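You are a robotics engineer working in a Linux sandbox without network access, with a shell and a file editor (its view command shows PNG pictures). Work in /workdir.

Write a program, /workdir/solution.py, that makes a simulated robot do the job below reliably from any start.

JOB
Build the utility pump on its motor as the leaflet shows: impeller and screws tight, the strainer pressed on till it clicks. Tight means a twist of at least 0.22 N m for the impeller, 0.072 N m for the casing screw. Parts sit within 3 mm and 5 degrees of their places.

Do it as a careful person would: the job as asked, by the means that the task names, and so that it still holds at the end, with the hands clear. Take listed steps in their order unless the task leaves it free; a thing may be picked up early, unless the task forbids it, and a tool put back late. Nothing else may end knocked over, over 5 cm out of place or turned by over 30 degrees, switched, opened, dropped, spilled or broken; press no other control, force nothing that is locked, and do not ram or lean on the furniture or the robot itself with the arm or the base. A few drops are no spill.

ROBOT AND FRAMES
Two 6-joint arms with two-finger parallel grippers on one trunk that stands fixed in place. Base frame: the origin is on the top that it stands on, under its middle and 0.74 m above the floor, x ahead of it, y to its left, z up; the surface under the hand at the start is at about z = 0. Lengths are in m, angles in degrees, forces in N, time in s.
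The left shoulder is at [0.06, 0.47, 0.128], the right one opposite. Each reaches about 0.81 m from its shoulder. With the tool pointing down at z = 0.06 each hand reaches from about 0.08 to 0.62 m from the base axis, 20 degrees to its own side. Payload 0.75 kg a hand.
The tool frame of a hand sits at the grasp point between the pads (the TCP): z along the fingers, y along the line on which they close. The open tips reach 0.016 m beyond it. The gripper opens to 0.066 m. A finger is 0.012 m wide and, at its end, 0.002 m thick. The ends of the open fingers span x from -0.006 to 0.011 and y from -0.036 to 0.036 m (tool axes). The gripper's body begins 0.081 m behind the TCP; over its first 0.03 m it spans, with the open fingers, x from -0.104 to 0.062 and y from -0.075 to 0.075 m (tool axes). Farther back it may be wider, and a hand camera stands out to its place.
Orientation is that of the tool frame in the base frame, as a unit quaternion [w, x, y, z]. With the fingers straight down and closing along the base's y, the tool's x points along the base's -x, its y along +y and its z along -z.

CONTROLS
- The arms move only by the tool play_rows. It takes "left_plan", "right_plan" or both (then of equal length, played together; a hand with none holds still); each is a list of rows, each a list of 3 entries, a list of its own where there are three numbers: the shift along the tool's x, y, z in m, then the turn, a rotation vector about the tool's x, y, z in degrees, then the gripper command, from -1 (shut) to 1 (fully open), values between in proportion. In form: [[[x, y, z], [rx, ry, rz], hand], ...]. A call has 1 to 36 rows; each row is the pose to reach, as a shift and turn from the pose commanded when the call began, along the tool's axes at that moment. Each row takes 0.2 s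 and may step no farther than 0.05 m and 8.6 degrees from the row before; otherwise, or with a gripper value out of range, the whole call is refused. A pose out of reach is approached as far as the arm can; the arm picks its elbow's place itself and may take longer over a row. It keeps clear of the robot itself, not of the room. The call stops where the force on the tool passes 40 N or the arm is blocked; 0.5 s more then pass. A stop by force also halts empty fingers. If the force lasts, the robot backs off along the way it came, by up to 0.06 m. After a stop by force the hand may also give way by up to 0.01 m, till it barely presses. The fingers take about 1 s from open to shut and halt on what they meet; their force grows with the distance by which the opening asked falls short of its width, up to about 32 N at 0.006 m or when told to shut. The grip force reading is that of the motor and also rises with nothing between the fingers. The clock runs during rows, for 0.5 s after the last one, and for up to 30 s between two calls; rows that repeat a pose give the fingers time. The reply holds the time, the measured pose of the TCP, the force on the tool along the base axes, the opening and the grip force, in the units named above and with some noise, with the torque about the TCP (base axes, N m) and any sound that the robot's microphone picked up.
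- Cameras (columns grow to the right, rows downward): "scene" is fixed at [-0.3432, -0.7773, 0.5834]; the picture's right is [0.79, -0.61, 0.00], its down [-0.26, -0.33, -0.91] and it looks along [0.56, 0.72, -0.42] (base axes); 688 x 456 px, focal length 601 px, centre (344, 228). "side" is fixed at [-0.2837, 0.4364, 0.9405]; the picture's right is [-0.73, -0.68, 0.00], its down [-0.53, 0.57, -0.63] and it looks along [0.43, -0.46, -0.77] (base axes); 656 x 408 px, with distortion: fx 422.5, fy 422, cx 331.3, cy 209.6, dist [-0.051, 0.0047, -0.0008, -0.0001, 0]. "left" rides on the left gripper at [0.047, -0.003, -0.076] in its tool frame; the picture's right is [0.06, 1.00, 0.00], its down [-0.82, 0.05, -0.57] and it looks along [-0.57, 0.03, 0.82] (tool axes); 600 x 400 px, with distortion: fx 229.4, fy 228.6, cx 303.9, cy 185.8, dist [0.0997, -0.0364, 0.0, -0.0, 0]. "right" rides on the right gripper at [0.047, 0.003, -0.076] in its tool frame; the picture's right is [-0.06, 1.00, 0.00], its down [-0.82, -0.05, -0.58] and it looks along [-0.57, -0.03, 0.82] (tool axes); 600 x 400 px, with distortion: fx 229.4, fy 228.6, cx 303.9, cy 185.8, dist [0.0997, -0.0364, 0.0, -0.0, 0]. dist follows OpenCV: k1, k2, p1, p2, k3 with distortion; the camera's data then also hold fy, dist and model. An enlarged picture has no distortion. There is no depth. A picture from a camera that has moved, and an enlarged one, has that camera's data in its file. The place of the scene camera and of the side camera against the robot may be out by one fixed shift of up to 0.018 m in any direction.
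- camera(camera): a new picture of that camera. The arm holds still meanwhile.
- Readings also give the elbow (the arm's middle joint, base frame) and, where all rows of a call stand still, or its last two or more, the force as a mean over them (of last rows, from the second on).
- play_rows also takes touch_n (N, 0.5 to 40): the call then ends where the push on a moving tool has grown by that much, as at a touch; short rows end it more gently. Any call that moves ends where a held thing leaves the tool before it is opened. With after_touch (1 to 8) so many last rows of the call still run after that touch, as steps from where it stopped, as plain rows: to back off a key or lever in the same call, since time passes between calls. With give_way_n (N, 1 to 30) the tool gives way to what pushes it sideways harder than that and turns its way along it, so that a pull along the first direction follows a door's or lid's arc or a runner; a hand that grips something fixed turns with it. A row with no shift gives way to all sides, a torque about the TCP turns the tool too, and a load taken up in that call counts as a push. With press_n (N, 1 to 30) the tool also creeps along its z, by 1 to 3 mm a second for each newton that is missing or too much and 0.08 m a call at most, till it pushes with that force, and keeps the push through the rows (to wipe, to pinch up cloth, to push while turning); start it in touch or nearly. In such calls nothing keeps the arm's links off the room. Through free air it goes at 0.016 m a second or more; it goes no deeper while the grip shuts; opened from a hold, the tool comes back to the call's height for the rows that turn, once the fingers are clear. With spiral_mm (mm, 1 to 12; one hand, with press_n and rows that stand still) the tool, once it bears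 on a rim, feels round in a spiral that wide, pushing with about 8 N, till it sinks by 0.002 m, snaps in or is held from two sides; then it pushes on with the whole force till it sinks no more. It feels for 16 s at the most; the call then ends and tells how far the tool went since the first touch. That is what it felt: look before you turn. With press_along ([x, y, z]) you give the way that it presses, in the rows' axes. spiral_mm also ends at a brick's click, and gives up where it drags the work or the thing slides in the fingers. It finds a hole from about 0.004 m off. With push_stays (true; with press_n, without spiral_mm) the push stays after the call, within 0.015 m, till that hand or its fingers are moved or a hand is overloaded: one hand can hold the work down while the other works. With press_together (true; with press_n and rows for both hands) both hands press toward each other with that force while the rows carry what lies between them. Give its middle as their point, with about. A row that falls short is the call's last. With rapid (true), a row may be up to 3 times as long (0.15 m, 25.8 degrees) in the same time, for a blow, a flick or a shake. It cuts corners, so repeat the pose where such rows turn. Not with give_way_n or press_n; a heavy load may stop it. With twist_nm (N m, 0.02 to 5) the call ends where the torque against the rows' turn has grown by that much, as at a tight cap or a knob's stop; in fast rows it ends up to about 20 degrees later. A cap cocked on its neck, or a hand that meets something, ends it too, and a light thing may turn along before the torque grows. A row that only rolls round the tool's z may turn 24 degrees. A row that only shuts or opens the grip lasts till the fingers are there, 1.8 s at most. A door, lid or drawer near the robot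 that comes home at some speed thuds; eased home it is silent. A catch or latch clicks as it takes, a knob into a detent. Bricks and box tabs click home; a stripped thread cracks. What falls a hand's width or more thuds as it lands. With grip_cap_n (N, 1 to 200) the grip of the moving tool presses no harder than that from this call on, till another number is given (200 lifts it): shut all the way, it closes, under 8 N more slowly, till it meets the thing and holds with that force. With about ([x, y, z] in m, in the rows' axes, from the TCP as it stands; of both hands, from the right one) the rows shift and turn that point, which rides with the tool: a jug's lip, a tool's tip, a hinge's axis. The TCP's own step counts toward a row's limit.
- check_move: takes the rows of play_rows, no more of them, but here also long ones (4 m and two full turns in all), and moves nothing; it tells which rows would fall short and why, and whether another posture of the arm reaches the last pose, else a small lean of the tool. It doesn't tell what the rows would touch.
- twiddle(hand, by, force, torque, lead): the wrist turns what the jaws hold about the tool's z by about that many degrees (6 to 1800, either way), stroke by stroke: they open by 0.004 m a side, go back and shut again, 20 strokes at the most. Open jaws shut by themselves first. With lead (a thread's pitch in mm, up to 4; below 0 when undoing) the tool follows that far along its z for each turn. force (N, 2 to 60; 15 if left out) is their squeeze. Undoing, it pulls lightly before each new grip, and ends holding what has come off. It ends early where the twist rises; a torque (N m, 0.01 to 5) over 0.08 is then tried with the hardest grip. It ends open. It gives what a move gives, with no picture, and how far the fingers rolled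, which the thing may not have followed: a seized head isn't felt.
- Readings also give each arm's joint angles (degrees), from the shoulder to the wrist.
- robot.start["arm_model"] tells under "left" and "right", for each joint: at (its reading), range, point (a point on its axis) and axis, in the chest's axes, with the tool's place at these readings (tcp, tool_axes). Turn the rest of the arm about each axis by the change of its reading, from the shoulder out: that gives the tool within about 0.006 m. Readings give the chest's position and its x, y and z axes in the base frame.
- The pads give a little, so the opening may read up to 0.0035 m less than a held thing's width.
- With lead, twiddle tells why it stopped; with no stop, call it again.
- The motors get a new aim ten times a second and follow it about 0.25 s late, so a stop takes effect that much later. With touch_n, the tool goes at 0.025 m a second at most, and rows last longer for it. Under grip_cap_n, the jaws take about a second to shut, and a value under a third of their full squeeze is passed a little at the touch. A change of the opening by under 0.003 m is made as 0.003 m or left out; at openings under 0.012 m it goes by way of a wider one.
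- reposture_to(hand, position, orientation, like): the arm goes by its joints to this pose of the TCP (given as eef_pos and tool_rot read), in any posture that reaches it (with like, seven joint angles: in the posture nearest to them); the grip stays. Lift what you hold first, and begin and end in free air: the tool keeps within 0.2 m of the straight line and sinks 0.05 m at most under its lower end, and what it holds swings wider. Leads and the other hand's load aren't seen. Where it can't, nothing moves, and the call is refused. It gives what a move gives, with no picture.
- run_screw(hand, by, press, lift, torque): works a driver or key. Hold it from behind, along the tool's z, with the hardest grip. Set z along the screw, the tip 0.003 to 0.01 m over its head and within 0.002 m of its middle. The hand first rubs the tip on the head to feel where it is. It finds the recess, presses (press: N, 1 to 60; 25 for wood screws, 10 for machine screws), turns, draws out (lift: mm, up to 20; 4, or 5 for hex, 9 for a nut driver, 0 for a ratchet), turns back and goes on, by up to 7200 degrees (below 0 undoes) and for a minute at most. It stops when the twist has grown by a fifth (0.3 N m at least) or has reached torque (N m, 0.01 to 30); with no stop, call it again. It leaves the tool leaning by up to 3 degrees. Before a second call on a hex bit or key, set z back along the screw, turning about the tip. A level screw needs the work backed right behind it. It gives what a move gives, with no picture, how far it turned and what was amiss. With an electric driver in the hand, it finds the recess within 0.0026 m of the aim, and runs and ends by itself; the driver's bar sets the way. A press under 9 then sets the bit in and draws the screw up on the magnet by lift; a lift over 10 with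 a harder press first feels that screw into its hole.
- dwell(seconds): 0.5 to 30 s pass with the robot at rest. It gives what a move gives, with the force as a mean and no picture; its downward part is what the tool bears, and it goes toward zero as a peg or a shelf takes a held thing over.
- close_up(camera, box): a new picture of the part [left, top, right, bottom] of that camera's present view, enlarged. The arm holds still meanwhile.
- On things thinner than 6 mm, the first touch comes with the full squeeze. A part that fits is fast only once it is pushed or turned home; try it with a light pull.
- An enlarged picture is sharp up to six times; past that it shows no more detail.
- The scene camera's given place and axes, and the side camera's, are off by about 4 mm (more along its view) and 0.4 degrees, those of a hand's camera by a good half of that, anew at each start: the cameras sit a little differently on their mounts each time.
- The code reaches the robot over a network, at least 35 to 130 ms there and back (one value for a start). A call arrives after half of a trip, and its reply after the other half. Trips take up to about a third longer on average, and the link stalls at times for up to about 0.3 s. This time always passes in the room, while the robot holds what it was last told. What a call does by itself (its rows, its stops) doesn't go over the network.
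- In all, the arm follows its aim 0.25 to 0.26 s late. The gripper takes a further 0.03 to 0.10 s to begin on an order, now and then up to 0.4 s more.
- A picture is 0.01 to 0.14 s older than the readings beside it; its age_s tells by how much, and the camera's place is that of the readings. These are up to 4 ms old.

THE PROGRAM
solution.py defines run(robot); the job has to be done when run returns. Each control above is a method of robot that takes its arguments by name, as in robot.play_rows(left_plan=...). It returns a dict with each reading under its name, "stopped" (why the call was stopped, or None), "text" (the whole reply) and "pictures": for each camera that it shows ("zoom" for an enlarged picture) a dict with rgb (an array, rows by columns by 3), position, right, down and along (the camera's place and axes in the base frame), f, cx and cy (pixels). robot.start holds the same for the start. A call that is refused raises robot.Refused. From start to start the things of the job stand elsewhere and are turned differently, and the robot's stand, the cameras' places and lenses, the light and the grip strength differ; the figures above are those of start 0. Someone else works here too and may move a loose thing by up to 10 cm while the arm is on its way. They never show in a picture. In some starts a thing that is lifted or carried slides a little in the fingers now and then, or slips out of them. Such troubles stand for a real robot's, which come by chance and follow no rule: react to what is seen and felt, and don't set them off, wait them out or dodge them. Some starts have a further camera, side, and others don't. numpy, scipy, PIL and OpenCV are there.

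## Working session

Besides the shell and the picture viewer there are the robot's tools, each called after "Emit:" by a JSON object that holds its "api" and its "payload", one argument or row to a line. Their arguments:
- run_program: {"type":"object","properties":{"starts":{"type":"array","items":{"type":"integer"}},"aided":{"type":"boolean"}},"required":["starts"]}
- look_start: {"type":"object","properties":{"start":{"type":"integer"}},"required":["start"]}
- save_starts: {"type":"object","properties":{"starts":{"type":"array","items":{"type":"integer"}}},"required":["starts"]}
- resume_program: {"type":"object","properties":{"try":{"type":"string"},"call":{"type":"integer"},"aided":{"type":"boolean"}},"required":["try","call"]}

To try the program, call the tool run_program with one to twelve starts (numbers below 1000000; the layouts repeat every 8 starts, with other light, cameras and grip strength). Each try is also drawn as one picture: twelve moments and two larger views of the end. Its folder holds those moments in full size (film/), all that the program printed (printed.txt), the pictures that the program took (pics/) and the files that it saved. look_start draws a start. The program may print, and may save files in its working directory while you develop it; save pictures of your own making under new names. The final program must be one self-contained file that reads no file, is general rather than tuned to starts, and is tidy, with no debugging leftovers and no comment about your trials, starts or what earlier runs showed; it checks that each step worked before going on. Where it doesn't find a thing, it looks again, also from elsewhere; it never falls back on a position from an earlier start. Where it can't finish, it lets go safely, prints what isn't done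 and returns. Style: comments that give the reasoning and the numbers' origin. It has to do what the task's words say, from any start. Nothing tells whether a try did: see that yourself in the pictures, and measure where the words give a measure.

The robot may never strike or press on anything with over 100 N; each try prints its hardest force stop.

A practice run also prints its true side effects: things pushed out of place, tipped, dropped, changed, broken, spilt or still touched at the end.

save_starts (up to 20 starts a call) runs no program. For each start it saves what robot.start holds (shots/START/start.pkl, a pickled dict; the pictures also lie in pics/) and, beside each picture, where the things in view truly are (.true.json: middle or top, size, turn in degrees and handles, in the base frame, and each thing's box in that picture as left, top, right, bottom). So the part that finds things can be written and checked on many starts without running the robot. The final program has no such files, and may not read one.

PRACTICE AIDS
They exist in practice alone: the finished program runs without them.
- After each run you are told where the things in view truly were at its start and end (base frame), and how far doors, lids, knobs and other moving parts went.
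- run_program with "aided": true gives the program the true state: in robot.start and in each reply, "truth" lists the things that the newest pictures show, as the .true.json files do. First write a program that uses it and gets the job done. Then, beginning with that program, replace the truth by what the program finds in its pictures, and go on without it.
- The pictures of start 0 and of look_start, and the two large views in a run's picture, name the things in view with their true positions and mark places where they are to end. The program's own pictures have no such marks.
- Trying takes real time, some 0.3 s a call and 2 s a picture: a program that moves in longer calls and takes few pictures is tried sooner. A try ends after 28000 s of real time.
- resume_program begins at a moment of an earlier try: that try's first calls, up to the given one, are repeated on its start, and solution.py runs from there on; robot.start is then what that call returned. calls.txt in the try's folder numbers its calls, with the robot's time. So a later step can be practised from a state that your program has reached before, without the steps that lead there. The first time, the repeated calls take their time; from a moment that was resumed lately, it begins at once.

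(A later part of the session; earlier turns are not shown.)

```bash
cd /workdir; cat src/c_arm.py
```

```text
from b_vision import *  # BUILD-DROP


class Trouble(Exception):
    """A step has not worked, in a way that the caller may be able to put right."""


# ---------------------------------------------------------------------------------------
# Kinematics and calibration
# ---------------------------------------------------------------------------------------

LIVE = [0, 1, 3, 4, 5, 6]  # an arm lists seven joints, but the third has no range
OPENING = 66 * MM
FRICTION = np.radians([0.5, 1.1, 0.55, 0.3, 0.7, 0.6])  # how far a joint's aim moves before it turns back
RUN_UP = np.radians([0.9, 1.3, 0.9, 0.7, 1.1, 1.0])  # a little over each joint's friction band
GIVE = np.radians([0.75, 0.185, 0.185, 1.5, 1.5, 1.5])  # per N m, from pushing on the motor
TIPS = 16 * MM  # how far the finger tips reach beyond the TCP


def hand_pose(position, heading, lean=0.0):
    """Fingers down, leaning forward toward `heading`, which is the way the camera looks."""
    down = np.diag([-1.0, 1.0, -1.0]) @ spin([0, -np.radians(lean), 0])
    return pose(turn_z(heading)[:3, :3] @ down, position)


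class Chain:
    """An arm's kinematics, from the robot's own model. Joint angles are in radians."""

    def __init__(self, start, name):
        model = start["arm_model"][name]
        chest = pose(np.array(start["chest axes"]).T, start["chest position"])
        self.rest = np.radians(model["at"])[LIVE]
        self.limits = np.radians(model["range"])[LIVE]
        self.points = carry(chest, np.array(model["point"])[LIVE])
        self.axes = unit(np.array(model["axis"])[LIVE] @ chest[:3, :3].T)
        axes = Rotation.from_matrix(np.array(model["tool_axes"]).T).as_matrix()
        self.tool = chest @ pose(axes, model["tcp"])
        self.shoulder = self.points[1]

    def walk(self, joints):
        """The tool's pose, and how each joint moves it along and about its own axes."""
        frame, points, axes = np.eye(4), [], []
        for point, axis, angle in zip(self.points, self.axes, joints - self.rest):
            points.append(carry(frame, point))
            axes.append(frame[:3, :3] @ axis)
            turn = spin(axis * angle)
            frame = frame @ pose(turn, point - turn @ point)
        frame = frame @ self.tool
        sweeps = np.cross(axes, frame[:3, 3] - np.array(points))
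        return frame, np.vstack([(sweeps @ frame[:3, :3]).T, (axes @ frame[:3, :3]).T])

    def forward(self, joints):
        return self.walk(joints)[0]

    def solve(self, goal, joints=None):
        """Joint angles for a pose, near the given ones or else elbow up; None if too far."""
        if joints is None:
            swung = bearing(goal[:3, 3] - self.shoulder) - bearing(self.tool[:3, 3] - self.shoulder)
            joints = self.rest + np.radians([wrap(swung) * self.axes[0, 2], 0, 0, 0, 0, 0])
            frame, moves = self.walk(joints)
            joints[5] += np.radians(bearing(goal[:3, 0] @ frame[:3, :3])) * moves[5, 5]
            joints[5] = wrap(joints[5], 2 * np.pi)
        for _ in range(20):
            frame, moves = self.walk(joints)
            miss = gap(frame, goal)
            if np.abs(miss).max() < 1e-6:
                return joints
            step = np.linalg.solve(moves.T @ moves + 1e-6 * np.eye(6), moves.T @ miss)
            joints = joints + step * min(1, 0.4 / np.abs(step).max())
        return None

    def room(self, joints):
        """Degrees left to the nearest joint limit. The elbow is straight at 11 degrees,
        where the arm loses a direction, so 28 counts as its limit."""
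        if joints is None:
            return -180.0
        left = np.degrees(np.r_[joints - self.limits[:, 0], self.limits[:, 1] - joints])
        return float(min(left.min(), np.degrees(joints[2]) - 28))


class Calibration:
    """A Kalman filter for what the readings leave out.

    Each arm has 18 errors: its base (6), its joints' zeros (6) and its camera's mount (6).
    The last four values are the motor's place and turn. The motor is fixed and upright, so
    every picture of it is a measurement, and both arms come to share one frame.
    """

    def __init__(self):
        # The spreads are those that the robot's description gives for these errors.
        arm = np.r_[[4 * MM] * 3, np.radians([0.5] * 3), np.radians([1, 1.5, 1.5, 3, 3, 4]),
                    2 * MM, 2 * MM, 4 * MM, np.radians([0.3] * 3)]
        self.values = np.zeros(40)
        self.doubt = np.diag(np.r_[arm, arm, 1.0, 1.0, 1e-6, 1.0] ** 2)

    def motor(self, values=None):
        x, y, z, turn = (self.values if values is None else values)[36:]
        return pose(spin(UP * turn), (x, y, z))

    def place_motor(self, place):
        self.values[36:] = *place[:3, 3], np.radians(bearing(place[:3, 0]))
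        self.doubt[36:], self.doubt[:, 36:] = 0, 0
        self.doubt[36:, 36:] = np.diag([0.02, 0.02, 1e-6, 0.1]) ** 2

    def loosen(self, first, degrees):
        """Lets an arm's joint zeros drift, as they do with posture and load."""
        joints = np.arange(first + 6, first + 12)
        self.doubt[joints, joints] += np.radians(degrees) ** 2

    def update(self, predict, seen, first, floor):
        """Takes in a fit that `predict(values)` should have foreseen, unless it is so far
        off that it must be a false one. `floor` is the error that no fit gets below."""
        noise = np.linalg.inv(seen.weight) + np.diag(floor ** 2)
        values = self.values
        for _ in range(3):
            foreseen = predict(values)
            slopes = np.zeros((6, 40))
            for index in (*range(first, first + 18), 36, 37, 39):
                slopes[:, index] = gap(foreseen, predict(values + 1e-5 * np.eye(40)[index])) / 1e-5
            surprise = gap(foreseen, seen.place) + slopes @ (values - self.values)
            scatter = np.linalg.inv(slopes @ self.doubt @ slopes.T + noise)
            gain = self.doubt @ slopes.T @ scatter
            values = self.values + gain @ surprise
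        log("calibration", first, "surprise %.1f" % (surprise @ scatter @ surprise), surprise[:3] / MM, np.degrees(surprise[3:]))  # BUILD-DROP
        if surprise @ scatter @ surprise > 60:
            return False
        self.values, self.doubt = values, self.doubt - gain @ slopes @ self.doubt
        return True


# ---------------------------------------------------------------------------------------
# An arm with its hand and camera
# ---------------------------------------------------------------------------------------

def finger_shape(opening):
    """The edges of both fingers near their tips, as triangulated from the hand cameras."""
    edges = np.array([[(8.8, 0, 16), (-0.8, -0.15, 15.7)],
                      [(-1.6, 0, 14.7), (-19.6, 5.0, -33.6)],
                      [(8.7, 1.9, 15), (13.5, 14.05, -10.6)]]) + (0, opening / MM / 2, 0)
    return Shape(lines=np.r_[edges, edges * (1, -1, 1)])


# What a finger hides from its own camera (mm, y from the pad), drawn a little too large.
FINGER_COVER = np.array([(9, 0, 16), (-1, 0, 16), (-27, 7, -55), (-60, 20, -90), (-60, 200, -90),
                         (15.5, 200, -20), (15.5, 18.5, -20), (9, 2, 16)])


class Arm:
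    """Poses given to an arm are true ones; it turns them into what its readings would be."""

    def __init__(self, robot, name, calibration):
        self.robot, self.name, self.calibration = robot, name, calibration
        self.first = 0 if name == "left" else 18
        self.chain = Chain(robot.start, name)
        self.lens = robot.start["pictures"][name]
        self.given_mount = inverse(self.chain.tool) @ Picture(self.lens).frame
        self.grip = 1.0
        self.note(robot.start)
        # The robot doesn't tell where it aims, so that is kept here, in joint angles, along
        # with how far the aim has to lead a joint against its sag and friction.
        self.aim = self.joints.copy()
        self.lead = np.zeros(6)

    # ----- where it is

    def note(self, reply):
        self.reply = reply
        w, x, y, z = reply[self.name + "_tool_rot"]
        read = pose(Rotation.from_quat([x, y, z, w]).as_matrix(), reply[self.name + "_eef_pos"])
        listed = np.radians(reply[self.name + "_joint angles"])[LIVE]
        solved = self.chain.solve(read, listed)  # finer than the listed 0.1 degrees
        self.joints = listed if solved is None else solved
        self.opening = reply[self.name + "_grip_width"]
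        self.force = np.array(reply.get(self.name + "_mean force", reply[self.name + "_ft_force"]))
        self.torque = np.array(reply[self.name + "_torque"])

    def errors(self, values=None):
        own = (self.calibration.values if values is None else values)[self.first:self.first + 18]
        base = nudge(shift(*self.chain.shoulder), own[:6]) @ shift(*-self.chain.shoulder)
        return base, own[6:12], nudge(self.given_mount, own[12:])

    def tool_at(self, joints, values=None):
        base, zeros, _ = self.errors(values)
        return base @ self.chain.forward(joints + zeros)

    def camera_at(self, joints, values=None):
        return self.tool_at(joints, values) @ self.errors(values)[2]

    @property
    def tool(self):
        return self.tool_at(self.joints)

    @property
    def mount(self):
        return self.errors()[2]

    def joints_for(self, goal, near=None):
        base, zeros, _ = self.errors()
        solved = self.chain.solve(inverse(base) @ goal, None if near is None else near + zeros)
        return None if solved is None else solved - zeros

    def room(self, goal):
        return self.chain.room(self.joints_for(goal))

    def within_reach(self, goal):
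        """A waypoint, drawn in toward the shoulder as far as the arm needs."""
        inward = unit((self.chain.shoulder - goal[:3, 3]) * (1, 1, 0))
        for drawn in np.arange(0, 0.2, 0.02):
            if self.room(shift(*inward * drawn) @ goal) > 1:
                return shift(*inward * drawn) @ goal
        return goal

    # ----- moving

    def rows(self, aims, grip):
        start = self.chain.forward(self.aim)
        steps = [gap(start, self.chain.forward(aim)) for aim in aims]
        return [[step[:3].tolist(), np.degrees(step[3:]).tolist(), grip] for step in steps]

    def play(self, aims, grip=None, **options):
        """Runs through a list of aims, with more rows put in wherever a step is too long."""
        self.grip = self.grip if grip is None else float(np.clip(grip, -1, 1))
        path, last = [], self.aim
        for aim in aims:
            step = gap(self.chain.forward(last), self.chain.forward(aim))
            most = 23.5 if np.allclose(aim[:5], last[:5]) else 7.8  # a pure roll may be faster
            count = int(max(np.linalg.norm(step[:3]) / 0.042, np.degrees(np.linalg.norm(step[3:])) / most)) + 1
            path += [last + (aim - last) * (i + 1) / count for i in range(count)]
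            last = aim
        for first in range(0, len(path), 36):
            piece = path[first:first + 36]
            self.note(self.robot.play_rows(**{self.name + "_plan": self.rows(piece, self.grip)}, **options))
            self.aim = piece[-1]
            keep_move(self, piece)  # BUILD-DROP
            if self.reply["stopped"] or np.abs(self.aim - self.joints).max() > np.radians(8):
                log("STOPPED", self.reply["stopped"], np.degrees(self.aim - self.joints), remarks(self.reply))  # BUILD-DROP
                # After a stop, or a pose that it could not reach, the robot aims where it is.
                self.aim = self.joints.copy()
                return False
        return True

    def would_reach(self, path):
        """Asks the robot whether it would meet itself, or its mast, along a path."""
        picked = path[::-1][::len(path) // 36 + 1][::-1]
        try:
            reply = self.robot.check_move(**{self.name + "_plan": self.rows([q + self.lead for q in picked], self.grip)})
        except self.robot.Refused:
            return False
        return "fall short" not in reply["text"]

    def line(self, goal, start=None):
        """Joint angles along the straight way to a pose, or None if that leaves the reach."""
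        start = self.aim - self.lead if start is None else start
        end = self.joints_for(goal)
        if self.chain.room(end) < 0:
            return None
        origin, path = self.tool_at(start)[:3, 3], []
        count = int(max(np.linalg.norm(goal[:3, 3] - origin) / 0.036,
                        np.degrees(np.linalg.norm(gap(self.tool_at(start), goal)[3:])) / 7)) + 1
        for share in np.arange(1, count + 1) / count:
            between = start + (end - start) * share
            here = pose(self.tool_at(between)[:3, :3], origin + (goal[:3, 3] - origin) * share)
            path.append(self.joints_for(here, between))
            if self.chain.room(path[-1]) < min(-4, self.chain.room(start) - 2):
                return None
        return path

    def go(self, *goals, grip=None):
        """Goes straight from pose to pose, to within some millimetres."""
        path = [self.aim - self.lead]
        for goal in goals:
            leg = self.line(goal, path[-1])
            if leg is None:
                raise Trouble(f"the {self.name} arm can't reach {goal[:3, 3].round(2)}")
            if np.abs(leg[-1] - path[-1]).max() > 1e-3 or len(path) == 1:
                path += leg
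        if not self.play([joints + self.lead for joints in path[1:] + path[-1:]], grip):
            raise Trouble(f"the {self.name} arm was stopped on its way")

    def sinking(self, joints):
        """The joints' change that lowers the tool by one metre, to first order."""
        frame, moves = self.chain.walk(joints + self.errors()[1])
        return np.linalg.solve(moves, np.r_[-frame[2, :3], 0, 0, 0])

    def land(self, goal, point=(0, 0, 0), within=0.5 * MM, tries=6):
        """Brings a point of the hand over its place in `goal` despite the joints' friction.

        Friction holds each joint up to 0.6 degrees short of its aim, but alike each time
        if it comes from the same side. So the hand comes in from above, the way it will go
        on, and does so again with the aim moved by what it missed. Gives the sideways miss.
        """
        joints = self.joints_for(goal)
        if self.chain.room(joints) < 0:
            raise Trouble(f"the {self.name} arm can't reach {goal[:3, 3].round(2)}")
        run_up = self.sinking(joints) * 12 * MM
        run_up = np.where(run_up < np.radians(-0.1), -1, 1) * np.maximum(np.abs(run_up), RUN_UP)
        # The robot re-solves its joints only for a change of about 1 mm; a roll forces it to.
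        roll = np.radians([0, 0, 0, 0, 0, 3])
        for attempt in range(tries):
            aim = joints + self.lead
            if not self.play([aim - run_up * a - roll * b for a, b in
                              ((1, 1), (1, 1), (0.35, 0.75), (0.17, 0.5), (0.06, 0.25), (0, 0))]):
                raise Trouble(f"the {self.name} arm was stopped on its way")
            miss = carry(self.tool, point) - carry(goal, point)
            turn = np.degrees(np.linalg.norm(gap(goal, self.tool)[3:]))
            log("  land", miss / MM, "%.2f" % turn, np.degrees(self.lead))  # BUILD-DROP
            if np.hypot(*miss[:2]) < within * (1 + 0.15 * attempt) and abs(miss[2]) < 1.5 * MM and turn < 0.7:
                break
            self.lead = self.lead + (joints - self.joints) * (1.0 if np.linalg.norm(miss) > 1.5 * MM else 0.6)
        return np.hypot(*miss[:2])

    def sink(self, depth, pace=2.5 * MM, **options):
        """Moves the aim straight down (or up) from where it is."""
        count = int(abs(depth) / pace) + 1
        aims = [self.aim]
        for _ in range(count):
            aims.append(aims[-1] + self.sinking(aims[-1] - self.lead) * depth / count)
        return self.play(aims[1:], **options)

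    def sink_to(self, height, point=(0, 0, 0), within=0.6 * MM, **options):
        """Lowers a point of the hand to a height, in free air. The last bit is read first."""
        for short in (1.2 * MM, 0, 0):
            left = carry(self.tool, point)[2] - height
            if left > within + short:
                self.sink(left - short, 5 * MM, **options)

    def rise(self, height, pace=12 * MM):
        """Goes straight up after coming down. Each joint that turns back has its friction
        to take up first; left to itself, the hand would swerve by some 5 mm."""
        aims = [self.aim - FRICTION * np.clip(self.sinking(self.joints) * 0.01 / np.radians(0.25), -1, 1)]
        count = int(height / pace) + 1
        for _ in range(count):
            aims.append(aims[-1] - self.sinking(self.joints + aims[-1] - aims[0]) * height / count)
        return self.play(aims)

    def strain(self, joints, force):
        """How far the aim has to lead the joints for the finger tips to push down so hard."""
        frame, moves = self.chain.walk(joints + self.errors()[1])
        down = -frame[2, :3] * force
        return GIVE * (moves.T @ np.r_[down, np.cross((0, 0, TIPS), down)])

    def anchor(self):
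        """Sets the robot's aim to a known one, after it has moved that by itself. In free air."""
        self.aim = self.joints.copy()
        place = self.chain.forward(self.aim)
        x, y, z, w = Rotation.from_matrix(place[:3, :3]).as_quat()
        self.note(self.robot.reposture_to(hand=self.name, position=place[:3, 3].tolist(), orientation=[w, x, y, z],
                                          like=list(self.reply[self.name + "_joint angles"])))
        self.lead = np.zeros(6)

    def open_to(self, opening, **options):
        self.play([self.aim] * 2, 2 * opening / OPENING - 1, **options)

    # ----- looking

    def view(self, target, distance, heading, lean=0.0, tilt=12.0):
        """The hand's pose from which the camera sees a point past the finger tips. It is
        `tilt` degrees from the camera's axis toward the tool's; the tips are at 8."""
        result = hand_pose((0, 0, 0), heading, lean)
        sight = result[:3, :3] @ self.mount[:3, :3] @ spin([np.radians(tilt), 0, 0])[:, 2]
        result[:3, 3] = target - sight * distance - result[:3, :3] @ self.mount[:3, 3]
        return result

    def snap(self, target=None, size=None):
        """An enlarged picture that takes in `size` metres round a point, or the whole view."""
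        height, width = np.shape(self.lens["rgb"])[:2]
        box = [0, 0, width, height]
        if target is not None:
            here = carry(inverse(self.camera_at(self.joints)), target)
            flat = here[:2] / max(here[2], 0.02)
            k1, k2 = self.lens.get("dist", (0, 0))[:2]
            bent = flat * (1 + k1 * min(flat @ flat, 2) + k2 * min(flat @ flat, 2) ** 2)
            half = np.array([1.5, 1]) * np.clip(self.lens["f"] * size / 2 / max(here[2], 0.02), height / 12, height / 2)
            middle = np.clip((self.lens["cx"], self.lens["cy"]) + self.lens["f"] * bent, half, (width, height) - half)
            box = np.rint(np.r_[middle - half, middle + half]).astype(int).tolist()
        picture = Picture(self.robot.close_up(camera=self.name, box=box)["pictures"]["zoom"])
        picture.joints = self.joints
        picture.frame = self.camera_at(picture.joints)
        self.mask_fingers(picture)
        keep_picture(self, picture)  # BUILD-DROP
        return picture

    def mask_fingers(self, picture):
        picture.masked[:] = 0
        for side in (1, -1):
            corners = (FINGER_COVER * MM + (0, self.opening / 2, 0)) * (1, side, 1)
            pixels = picture.pixel(carry(inverse(self.mount), corners))
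            cv2.fillPoly(picture.masked, [np.rint(pixels).astype(np.int32)], 1)
        margin = 2 * int(2 + picture.f / 200) + 1
        picture.masked = cv2.dilate(picture.masked, np.ones((margin, margin), np.uint8))
```

```bash
cd /workdir; cat src/d_parts.py src/e_find.py src/f_cell.py src/g_hands.py
```

```text
from c_arm import *  # BUILD-DROP


# ---------------------------------------------------------------------------------------
# The parts, in mm. Their sizes were measured by fitting these shapes to close pictures
# taken from several sides. Each frame has its origin in the middle of the part's foot.
# ---------------------------------------------------------------------------------------

def round_shape(circles, tubes=(), sides=()):
    """A shape about one axis, from (z, radius), (inner, outer, bottom, top) and (radius, bottom, top)."""
    return Shape(tubes=[(0, 0, *row) for row in tubes], circles=[(0, 0, *row) for row in circles],
                 sides=[(0, 0, *row) for row in sides])


def block_shape(length, width, top):
    corners = [(length / 2 * a, width / 2 * b) for a, b in ((1, 1), (-1, 1), (-1, -1), (1, -1))]
    rims = [((*corners[i - 1], z), (*corners[i], z)) for i in range(4) for z in (0, top)]
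    return Shape(boxes=[(-length / 2, length / 2, -width / 2, width / 2, 0, top)],
                 lines=rims + [((*corner, 0), (*corner, top)) for corner in corners])


# The motor's origin is on top of its flange, with x toward the back ear. The ears aren't
# evenly spaced, so the casing fits in one way only.
FLANGE_HEIGHT = 100 * MM
EARS = [polar(60, degrees)[:2] for degrees in (0, 125, -125)]
SHAFT_TOP = 27.5 * MM
MOTOR_EARS = Shape(tubes=[(*ear, 0, 7.1, -14, 0) for ear in EARS] + [(0, 0, 0, 54.5, -14.2, 0)],
                   circles=[(*ear, z, r) for ear in EARS for z, r in ((-0.1, 7.1), (-0.6, 2.7))],
                   sides=[(*ear, 7.1, -14, 0) for ear in EARS])
MOTOR = MOTOR_EARS + round_shape(
    [(0, 54.45), (-14.2, 54.45), (8.95, 39.35), (8.95, 41.4), (27.5, 3), (1.9, 15.35), (1.9, 12.05)],
    [(39.35, 43.5, 0, 6), (39.35, 41.4, 0, 8.95), (0, 4, 0, 27.5), (12.05, 15.35, 0, 1.9)],
    [(4, 1, 20), (54.45, -14.2, 0)])


class Part:
    """A loose part. `outline` is what shows from straight above, at height `top`. `face`
    is a ring (radius, z) on the part whose colour, against the bench's, `tint` must accept."""

    def __init__(self, name, shape, radius, top, outline, face, tint, rests=0.0, turns=(0,), bulk=None, height=None):
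        self.name, self.shape, self.outline, self.tint, self.turns = name, shape, outline, tint, turns
        self.radius, self.top, self.rests = radius * MM, top * MM, rests * MM
        self.bulk, self.height = (bulk or radius) * MM, (height or top) * MM
        self.face = np.array([polar(face[0], degrees, face[1]) for degrees in range(0, 360, 10)]) * MM
        self.around = np.array([polar(radius * 1.2 + 12, degrees, -rests) for degrees in range(0, 360, 10)]) * MM

    def contrast(self, picture, place):
        """How much brighter, redder and yellower than the bench it is, in log units."""
        own, bench = picture.colour(place, self.face), picture.colour(place, self.around)
        if own is None or bench is None:
            return None
        red, green, blue = own - bench
        return green, red - green, green - blue

    def looks_right(self, picture, place):
        contrast = self.contrast(picture, place)
        return contrast is not None and self.tint(*contrast)


def rings(*radii):
    return round_shape([(0, radius) for radius in radii])


def vanes(z):
    """The top edges of the impeller's eight vanes, from their bearings at six radii."""
    radii = (10.2, 13.25, 16.3, 19.35, 22.4, 26.5)
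    edges = ((12.2, 19.6, 27.7, 36.2, 44.9, 56.7), (-6.8, 5.0, 15.9, 26.3, 36.5, 49.9))
    return Shape(lines=[[polar(radii[i], edge[i] + turn, z) for i in (piece, piece + 1)]
                        for turn in range(0, 360, 45) for edge in edges for piece in range(5)])


SEAT = Part("seal seat", round_shape([(10, 10.83), (10, 5.33), (9.2, 4.5), (0.3, 11)],
                                     [(4.5, 11, 0, 9.2), (5.33, 10.83, 0, 10)], [(11, 1, 9)]),
            11, 10, rings(11, 5), (8, 10), lambda bright, red, yellow: bright > 0.1 and abs(red) < 0.2)
SEAL = Part("shaft seal", round_shape([(11, 9.39), (11, 5.22), (10.2, 4.38), (0.3, 9.5)],
                                      [(4.38, 9.5, 0, 10.2), (5.22, 9.39, 0, 11)], [(9.5, 1, 10)]),
            9.5, 11, rings(9.5), (7.3, 11), lambda bright, red, yellow: bright < -0.3 and abs(red) < 0.25)
IMPELLER = Part("impeller", vanes(10.85) + round_shape([(0, 28), (1.75, 28), (11.25, 7.5), (11.25, 4.3)],
                                                       [(0, 28, 0, 1.75), (4.3, 7.5, 0, 11.7), (22, 23, 0, 8)]),
                28, 10.85, vanes(0), (17, 6), lambda bright, red, yellow: yellow > 0.05 and red < 0.25,
                turns=range(0, 45, 5), height=12)
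GASKET = Part("gasket", round_shape([(z, r) for z in (0, 3.6) for r in (43.4, 49)], [(43.4, 49, 0, 3.6)]),
              49, 3, rings(43.4, 49), (46.2, 3), lambda bright, red, yellow: red > 0.3, rests=14)
# The two rails that the gasket lies on, in the gasket's frame.
RAILS = Shape(lines=[((-54.6, y, 0), (54.6, y, 0)) for y in (-29.7, -22, 22, 29.7)])
CASING_EARS = Shape(tubes=[(*ear, 0, 7.4, 0, 35.2) for ear in EARS] + [(0, 0, 0, 50, 0, 35.6)],
                    circles=[(*ear, z, r) for ear in EARS for z, r in ((35.2, 7.4), (35.2, 2.84), (0, 7.4))],
                    sides=[(*ear, 7.4, 0, 35.2) for ear in EARS])
OUTLET = Shape(tubes=[(*polar(r, -55)[:2], 0, 14, 6, 33) for r in (52, 62, 72)])
CASING = Part("casing", CASING_EARS + OUTLET + round_shape(
    [(35.3, 50), (0, 50), (49.5, 13.9), (49.5, 18.8), (35.7, 18.8)], [(13.9, 18.8, 35.6, 49.5)],
    [(50, 0, 35.6), (18.8, 35.6, 49.5)]),
    50, 35.6, rings(50), (35, 35.6), lambda bright, red, yellow: bright < -0.3 and abs(red) < 0.25,
    bulk=80, height=50)
STRAINER = Part("strainer", round_shape([(0, 26), (24, 25.1), (22.5, 26), (7, 26)],
                                        [(0, 26, 0, 22.5), (0, 25.1, 0, 24)], [(26, 0, 22.5)]),
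                26, 24, rings(25.5), (15, 24), lambda bright, red, yellow: abs(red) < 0.15 and abs(yellow) < 0.15)
# A screw's origin is under its head. The head's wall is 2.8 mm high, the shank 45 mm long.
SHANK = 45 * MM
SCREW = Part("screw", round_shape([(0, 4.5), (2.8, 4.5), (4.1, 3.6), (4.1, 2.88), (-44.7, 2.53)],
                                  [(0, 2.53, -45, 0), (0, 4.5, 0, 2.8), (0, 3.6, 2.8, 4.1)], [(2.53, -44, 0), (4.5, 0, 2.8)]),
             4.5, 4.1, rings(4.5), (3.2, 4.1), lambda *_: True)
# The top of one of the casing's ears, with the chamfer that leads into its hole.
EAR_TOP = round_shape([(0, 7.5), (0, 3.8), (-0.9, 2.88)], [(3.8, 7.5, -35, 0), (2.88, 7.5, -35, -0.9)], [(7.5, -30, 0)])
HOLDER_HOLES = [shift(x * MM, 0, 4 * MM + SHANK) for x in (-40, 0, 40)]
HOLDER = Part("screw holder", block_shape(125, 40, 24) + Shape(circles=[(x, 0, 24, 3) for x in (-40, 0, 40)]),
              62, 24, block_shape(125, 40, 0.01), (14, 24), lambda bright, red, yellow: abs(red) < 0.2,
              turns=range(0, 180, 5))


def rounded_square(z, half):
    """A section of the driver's handle, which is a superellipse of power 2.8."""
    turns = np.radians(np.arange(7.5, 370, 15))
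    circle = np.c_[np.cos(turns), np.sin(turns)]
    points = np.c_[half * np.sign(circle) * np.abs(circle) ** (2 / 2.8), z + 0 * turns]
    return Shape(lines=np.stack([points[:-1], points[1:]], 1))


# The driver's origin is its tip. Its handle shows where the colours meet and at its collar,
# its bit as a four-pointed star whose blades lie square to the handle's flats.
STAR = [polar(1.0 if corner % 2 else 2.65, 45 * corner, 1.6) for corner in range(9)]
DRIVER = Part("driver", rounded_square(89.25, 16.83) + rounded_square(58.1, 13.27) + rounded_square(49, 13.93)
              + Shape(lines=list(zip(STAR, STAR[1:])))
              + round_shape([(16, 3)], [(0, 17, 70, 88.5), (0, 15.5, 89.5, 93), (0, 12, 93, 97), (0, 14.6, 64, 70),
                                        (0, 12.6, 50, 64), (0, 13.9, 47.5, 48.5), (0, 2.9, 12, 46)], [(3, 4, 44)]),
              17, 90, rounded_square(0, 17), (8, 96), lambda bright, red, yellow: yellow > 0.45,
              rests=5, turns=range(0, 90, 10), bulk=17, height=99)
STAND = Part("driver's stand", block_shape(60, 60, 36) + round_shape([(36, 3.74)]), 42, 36, block_shape(60, 60, 0.01),
             (24, 36), lambda bright, red, yellow: abs(red) < 0.2, turns=range(0, 90, 5))
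MOTOR_TOP = Part("motor", MOTOR, 54.5, 4, rings(54.5, 40.4), (28, 0), lambda *_: True, rests=100)
from d_parts import *  # BUILD-DROP


# ---------------------------------------------------------------------------------------
# Finding things on the bench
# ---------------------------------------------------------------------------------------

BENCH_LOW, BENCH_HIGH = (-0.22, -0.62), (0.56, 0.62)  # a little more than the arms reach


def candidates(overhead, part, keep=3):
    """Where a picture, turned to look straight down, has the part's outline and colour."""
    eye, height = overhead.frame[:3, 3], part.rests + part.top
    guesses = [inverse(overhead.frame) @ shift(*eye[:2], height) @ turn_z(turn) for turn in part.turns]
    found = []
    for value, guess, ray in slide_search(overhead, part.outline, guesses, np.inf, keep=12):
        place = pose(guess[:3, :3], ray * (eye[2] - height)) @ shift(z=-part.top)
        if value > 0.12 and part.looks_right(overhead, place):
            place = overhead.frame @ place
            if all(np.linalg.norm(place[:3, 3] - other[:3, 3]) > part.radius for _, other in found):
                found.append((value, place))
    return found[:keep]
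from e_find import *  # BUILD-DROP


# ---------------------------------------------------------------------------------------
# The work place: what is where, and how to get about in it
# ---------------------------------------------------------------------------------------

def hand_points(opening):
    """Points on the hand's hull in the tool's frame. The body is the box that the robot's
    description gives; the fingers are (z, least x, most x, y beyond the pad)."""
    points = [(x, side * (opening / MM / 2 + y), z) for side in (1, -1)
              for z, low, high, out in ((16, -1, 9, 2), (-10, -11, 14, 14), (-30, -19, 17, 38), (-55, -25, 20, 42))
              for x in (low, high) for y in (0, out)]
    points += [(x, y, z) for x in (-104, -62, -20, 20, 62) for y in (-75, -38, 0, 38, 75) for z in (-81, -130)]
    return np.array(points) * MM


class Cell:
    def __init__(self, robot):
        self.robot = robot
        self.calibration = Calibration()
        self.arms = [Arm(robot, name, self.calibration) for name in ("left", "right")]
        self.homes = {arm.name: arm.tool for arm in self.arms}
        self.places = {}  # part: its pose on the bench, as last seen
        self.built = []  # (shape, its pose in the motor's frame)
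        self.loads = {}  # arm's name: (part, its pose in the tool's frame)
        self.built_top = SHAFT_TOP

    @property
    def motor(self):
        return self.calibration.motor()

    # ----- getting about

    def obstacles(self, without=()):
        """What stands on the bench, as upright cylinders (x, y, radius, top)."""
        rows = []
        if MOTOR_TOP in self.places and MOTOR_TOP not in without:
            # The motor with what is built on it, the jig's blocks, and its plate.
            rows += [(*self.motor[:2, 3], radius, top) for radius, top in
                     ((0.07, FLANGE_HEIGHT + self.built_top), (0.09, 0.055), (0.125, 0.014))]
        for part, place in self.places.items():
            if part is HOLDER and part not in without:
                rows += [(*(place @ hole)[:2, 3], 0.028, 0.056) for hole in HOLDER_HOLES]
            elif part not in (MOTOR_TOP, *without):
                rows.append((*place[:2, 3], part.bulk, part.rests + part.height))
        return np.reshape(rows, (-1, 4))

    def clearance(self, arm, poses, opening=None, without=()):
        """The least distance from the hand and its load to anything on the bench."""
        points = hand_points(arm.opening if opening is None else opening)
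        if arm.name in self.loads:
            part, held = self.loads[arm.name]
            points = np.r_[points, carry(held, [polar(part.bulk, degrees) for degrees in range(0, 360, 30)])]
        points = np.concatenate([carry(place, points) for place in poses])
        rows = self.obstacles(without)
        beside = np.linalg.norm(points[:, None, :2] - rows[:, :2], axis=2) - rows[:, 2]
        return float(np.min(np.maximum(beside, points[:, 2:] - rows[:, 3]), initial=1.0))

    def route(self, arm, goal, without=()):
        """The lowest way to a pose, straight or up, across and down, that keeps 15 mm from
        everything (or as much as its ends do) and on which the robot doesn't meet itself."""
        start = arm.tool
        ends = [min(self.clearance(arm, [end], without=without) - 2 * MM, 15 * MM) for end in (start, goal)]

        def lifted(end, height):
            return arm.within_reach(shift(z=max(0, height - end[2, 3])) @ end)

        ways = [([goal], [max(ends)])]
        for height in np.arange(min(start[2, 3], goal[2, 3]) + 0.02, 0.33, 0.025):
            ways.append(([lifted(start, height), lifted(goal, height), goal], [ends[0], 15 * MM, ends[1]]))
        # The mast stands at the origin, so a detour ahead of it may be the only way.
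        for ahead in (0.16, 0.24):
            corner = arm.within_reach(pose(goal[:3, :3], (ahead, (start[1, 3] + goal[1, 3]) / 2, 0.24)))
            ways.append(([lifted(start, 0.24), corner, lifted(goal, 0.24), goal],
                         [ends[0], 15 * MM, 15 * MM, ends[1]]))
        asked = 0
        for corners, needs in ways:
            path = [arm.joints]
            for corner, needed in zip(corners, needs):
                leg = arm.line(corner, path[-1])
                if leg is None or (len(leg) > 1 and self.clearance(
                        arm, [arm.tool_at(joints) for joints in leg], without=without) < needed):
                    break
                path += leg
            else:
                # Low ways that differ by a little would all meet the robot alike.
                asked += 1
                if (asked == 1 or asked % 3 == 0 or len(corners) > 3) and arm.would_reach(path[1:]):
                    return corners
        return None

    def travel(self, arm, goals, grip=None, without=()):
        """Goes to the first of several poses that can be reached, and tells which it was."""
        for index, goal in enumerate(goals):
            if arm.room(goal) < 2 or self.clearance(arm, [goal], without=without) < 5 * MM:
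                continue
            way = self.route(arm, goal, without)
            if way:
                arm.go(*way, grip=grip)
                return index
        raise Trouble(f"the {arm.name} arm finds no clear way")

    def outward(self, arm, point):
        """The heading from an arm's shoulder to a point, at which its wrist isn't rolled."""
        return bearing(point - arm.chain.shoulder)

    # ----- calibrating

    def read_fingers(self, arm):
        """Measures how the camera sits on the hand from where the finger tips show."""
        picture = arm.snap(carry(arm.tool, (0, 0, 5 * MM)), 0.065)
        picture.masked[:] = 0
        shape = finger_shape(arm.opening)
        seen = spot(picture, shape, inverse(arm.mount), 8 * MM, (4 * MM,) * 3 + (0.3,) * 3,
                    scales=np.arange(0.9, 1.11, 0.02), level=False)
        show(picture, [(shape, seen.place)], "fingers %.2f" % seen.score)  # BUILD-DROP
        floor = np.r_[[0.3 * MM] * 3, np.radians([1.0] * 3)]
        return seen.score > 0.55 and self.calibration.update(
            lambda values: inverse(arm.errors(values)[2]), seen, arm.first, floor)

    def screens(self, arm, picture):
        """What may hide the motor in a picture: the parts on it, and the hand's load."""
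        hiders = [(shape, self.motor @ place) for shape, place in self.built]
        if arm.name in self.loads:
            part, held = self.loads[arm.name]
            hiders.append((part.shape, arm.tool_at(picture.joints) @ held))
        return [(shape, inverse(picture.frame) @ place) for shape, place in hiders]

    def read_motor(self, arm, reach=8 * MM, drift=0.05, picture=None):
        """Takes a picture of the motor and corrects the calibration by it."""
        picture = picture or arm.snap(self.motor[:3, 3], 0.125)
        screens = self.screens(arm, picture)
        rough = reach > 10 * MM
        seen = spot(picture, MOTOR, inverse(picture.frame) @ self.motor, reach,
                    (0.02,) * 3 + (5, 5, 8) if rough else (0.004,) * 3 + (1, 1, 1.5),
                    (-8, -4, 0, 4, 8) if rough else (0,),
                    np.arange(0.92, 1.09, 0.02) if rough else (0.99, 1, 1.01), screens, level=False)
        show(picture, [(MOTOR, seen.place, screens)], "motor %.2f %d" % (seen.score, seen.count))  # BUILD-DROP
        if seen.score < 0.4 or seen.count < 100:
            return False
        self.calibration.loosen(arm.first, drift)
        good = self.calibration.update(
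            lambda values: inverse(arm.camera_at(picture.joints, values)) @ self.calibration.motor(values),
            seen, arm.first, np.r_[[0.15 * MM] * 3, np.radians([0.35, 0.35, 0.15])])
        picture.frame = arm.camera_at(picture.joints)
        return good

    def motor_turn(self, picture, place):
        """Turns a fit of the motor's rings until its ears lie on edges."""
        field = cv2.GaussianBlur(picture.edge_field(1.2), (0, 0), 1.5)
        sums = []
        for turn in range(0, 360, 2):
            _, pixels, normals, _ = picture.outline(MOTOR_EARS, place @ turn_z(turn), 3)
            columns, rows = np.rint(pixels).astype(int).T
            doubled = np.c_[normals[:, 0] ** 2 - normals[:, 1] ** 2, 2 * normals.prod(1)]
            sums.append(np.sum(field[rows, columns] * doubled) / (len(pixels) + 20))
        return place @ turn_z(2 * np.argmax(sums))

    def find_motor(self, arm):
        """Looks along the middle of the bench until the motor shows with all its ears."""
        rings_only = round_shape([(0, 54.45), (8.95, 39.35), (8.95, 41.4), (1.9, 15.35), (1.9, 12.05)])
        for x, y in ((0.16, 0.05), (0.24, 0.1), (0.14, -0.06), (0.14, 0.18), (0.28, -0.04)):
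            target = np.array([x, y, FLANGE_HEIGHT])
            heading = self.outward(arm, target)
            self.travel(arm, [arm.view(target, 0.29, heading, 0, 18)])
            for _, rough in candidates(arm.snap().overhead(1 * MM, BENCH_LOW, BENCH_HIGH), MOTOR_TOP, 2):
                if np.linalg.norm(rough[:3, 3] - target) > 0.2:
                    continue
                self.travel(arm, [arm.view(rough[:3, 3], far, heading, 0, 20) for far in (0.29, 0.27)])
                picture = arm.snap(rough[:3, 3], 0.17)
                wide = (0.02,) * 3 + (5, 5, 0.1)
                seen = spot(picture, rings_only, inverse(picture.frame) @ rough, 0.04, wide,
                            scales=np.arange(0.92, 1.09, 0.02), level=False)
                seen = fit(picture, MOTOR, self.motor_turn(picture, seen.place), wide[:5] + (3,))
                show(picture, [(MOTOR, seen.place)], "find motor %.2f" % seen.score)  # BUILD-DROP
                if seen.score > 0.45:
                    self.calibration.place_motor(picture.frame @ seen.place)
                    self.calibration.values[38] = FLANGE_HEIGHT
                    self.places[MOTOR_TOP] = self.motor
                    if self.read_motor(arm, 0.03, picture=picture):
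                        return
        raise Trouble("the motor is nowhere to be seen")

    def calibrate(self, arm):
        """Views the motor from postures unlike enough to tell the joints' errors apart."""
        good = 0
        for distance, turn, lean in ((0.26, 0, 0), (0.24, -60, 0), (0.2, -30, 20), (0.24, 0, 30), (0.2, 30, 20),
                                     (0.24, 60, 0), (0.18, 0, 5), (0.24, 30, 0), (0.24, -30, 0), (0.28, 0, 15)):
            middle = self.motor[:3, 3]
            heading = self.outward(arm, middle) + turn
            try:
                self.travel(arm, [arm.view(middle, distance, heading, lean + more, 17) for more in (0, 10, 20)])
            except Trouble:
                continue
            good += self.read_motor(arm, 0.03 if good < 3 else 0.012)
            if good == 7:
                break
        log(arm.name, "errors", self.calibration.values[arm.first:arm.first + 18] * np.r_[[1e3] * 3, [57.3] * 9, [1e3] * 3, [57.3] * 3], "motor", self.calibration.values[36:] * [1e3, 1e3, 1e3, 57.3])  # BUILD-DROP
        if good < 4:
            raise Trouble(f"the {arm.name} hand's camera can't make out the motor")
from f_cell import *  # BUILD-DROP


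# ---------------------------------------------------------------------------------------
# Taking and placing
# ---------------------------------------------------------------------------------------

PAD = np.array([3.5, 0, 12]) * MM  # the middle of the pads' last 8 mm, in the tool's frame
TIP_CORNERS = np.array([(8.8, 0, 16), (-0.8, 0, 15.7)]) * MM
HEADINGS = sorted(range(-135, 136, 15), key=abs)


def grip_pose(point, heading, lean, pad=PAD):
    """The hand with its pads on the upright line through a point, and its tips at its height."""
    result = hand_pose((0, 0, 0), heading, lean)
    result[:3, 3] = point - np.r_[carry(result, pad)[:2], carry(result, TIP_CORNERS)[:, 2].min()]
    return result


def upright(place):
    return shift(*place[:3, 3]) @ turn_z(bearing(place[:3, 0]))


class Hands(Cell):
    def locate(self, arm, shape, guess, size, reach=10 * MM, spread=(0.005, 0.005, 0.003, 0.5, 0.5, 0.1),
               turns=(0,), screens=(), picture=None, middle=0.0):
        """Fits a shape near its guessed pose in a close picture; the fit's place is in the world."""
        picture = picture or arm.snap(carry(guess, (0, 0, middle)), size)
        screens = [(hider, inverse(picture.frame) @ place) for hider, place in screens]
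        seen = spot(picture, shape, inverse(picture.frame) @ guess, reach, spread, turns, (0.98, 1, 1.02), screens)
        show(picture, [(shape, seen.place, screens)], "%.2f %d" % (seen.score, seen.count))  # BUILD-DROP
        seen.place, seen.picture = picture.frame @ seen.place, picture
        log("  locate %.2f %d" % (seen.score, seen.count), gap(guess, seen.place)[:3] / MM, np.degrees(gap(guess, seen.place)[3:]))  # BUILD-DROP
        return seen
```

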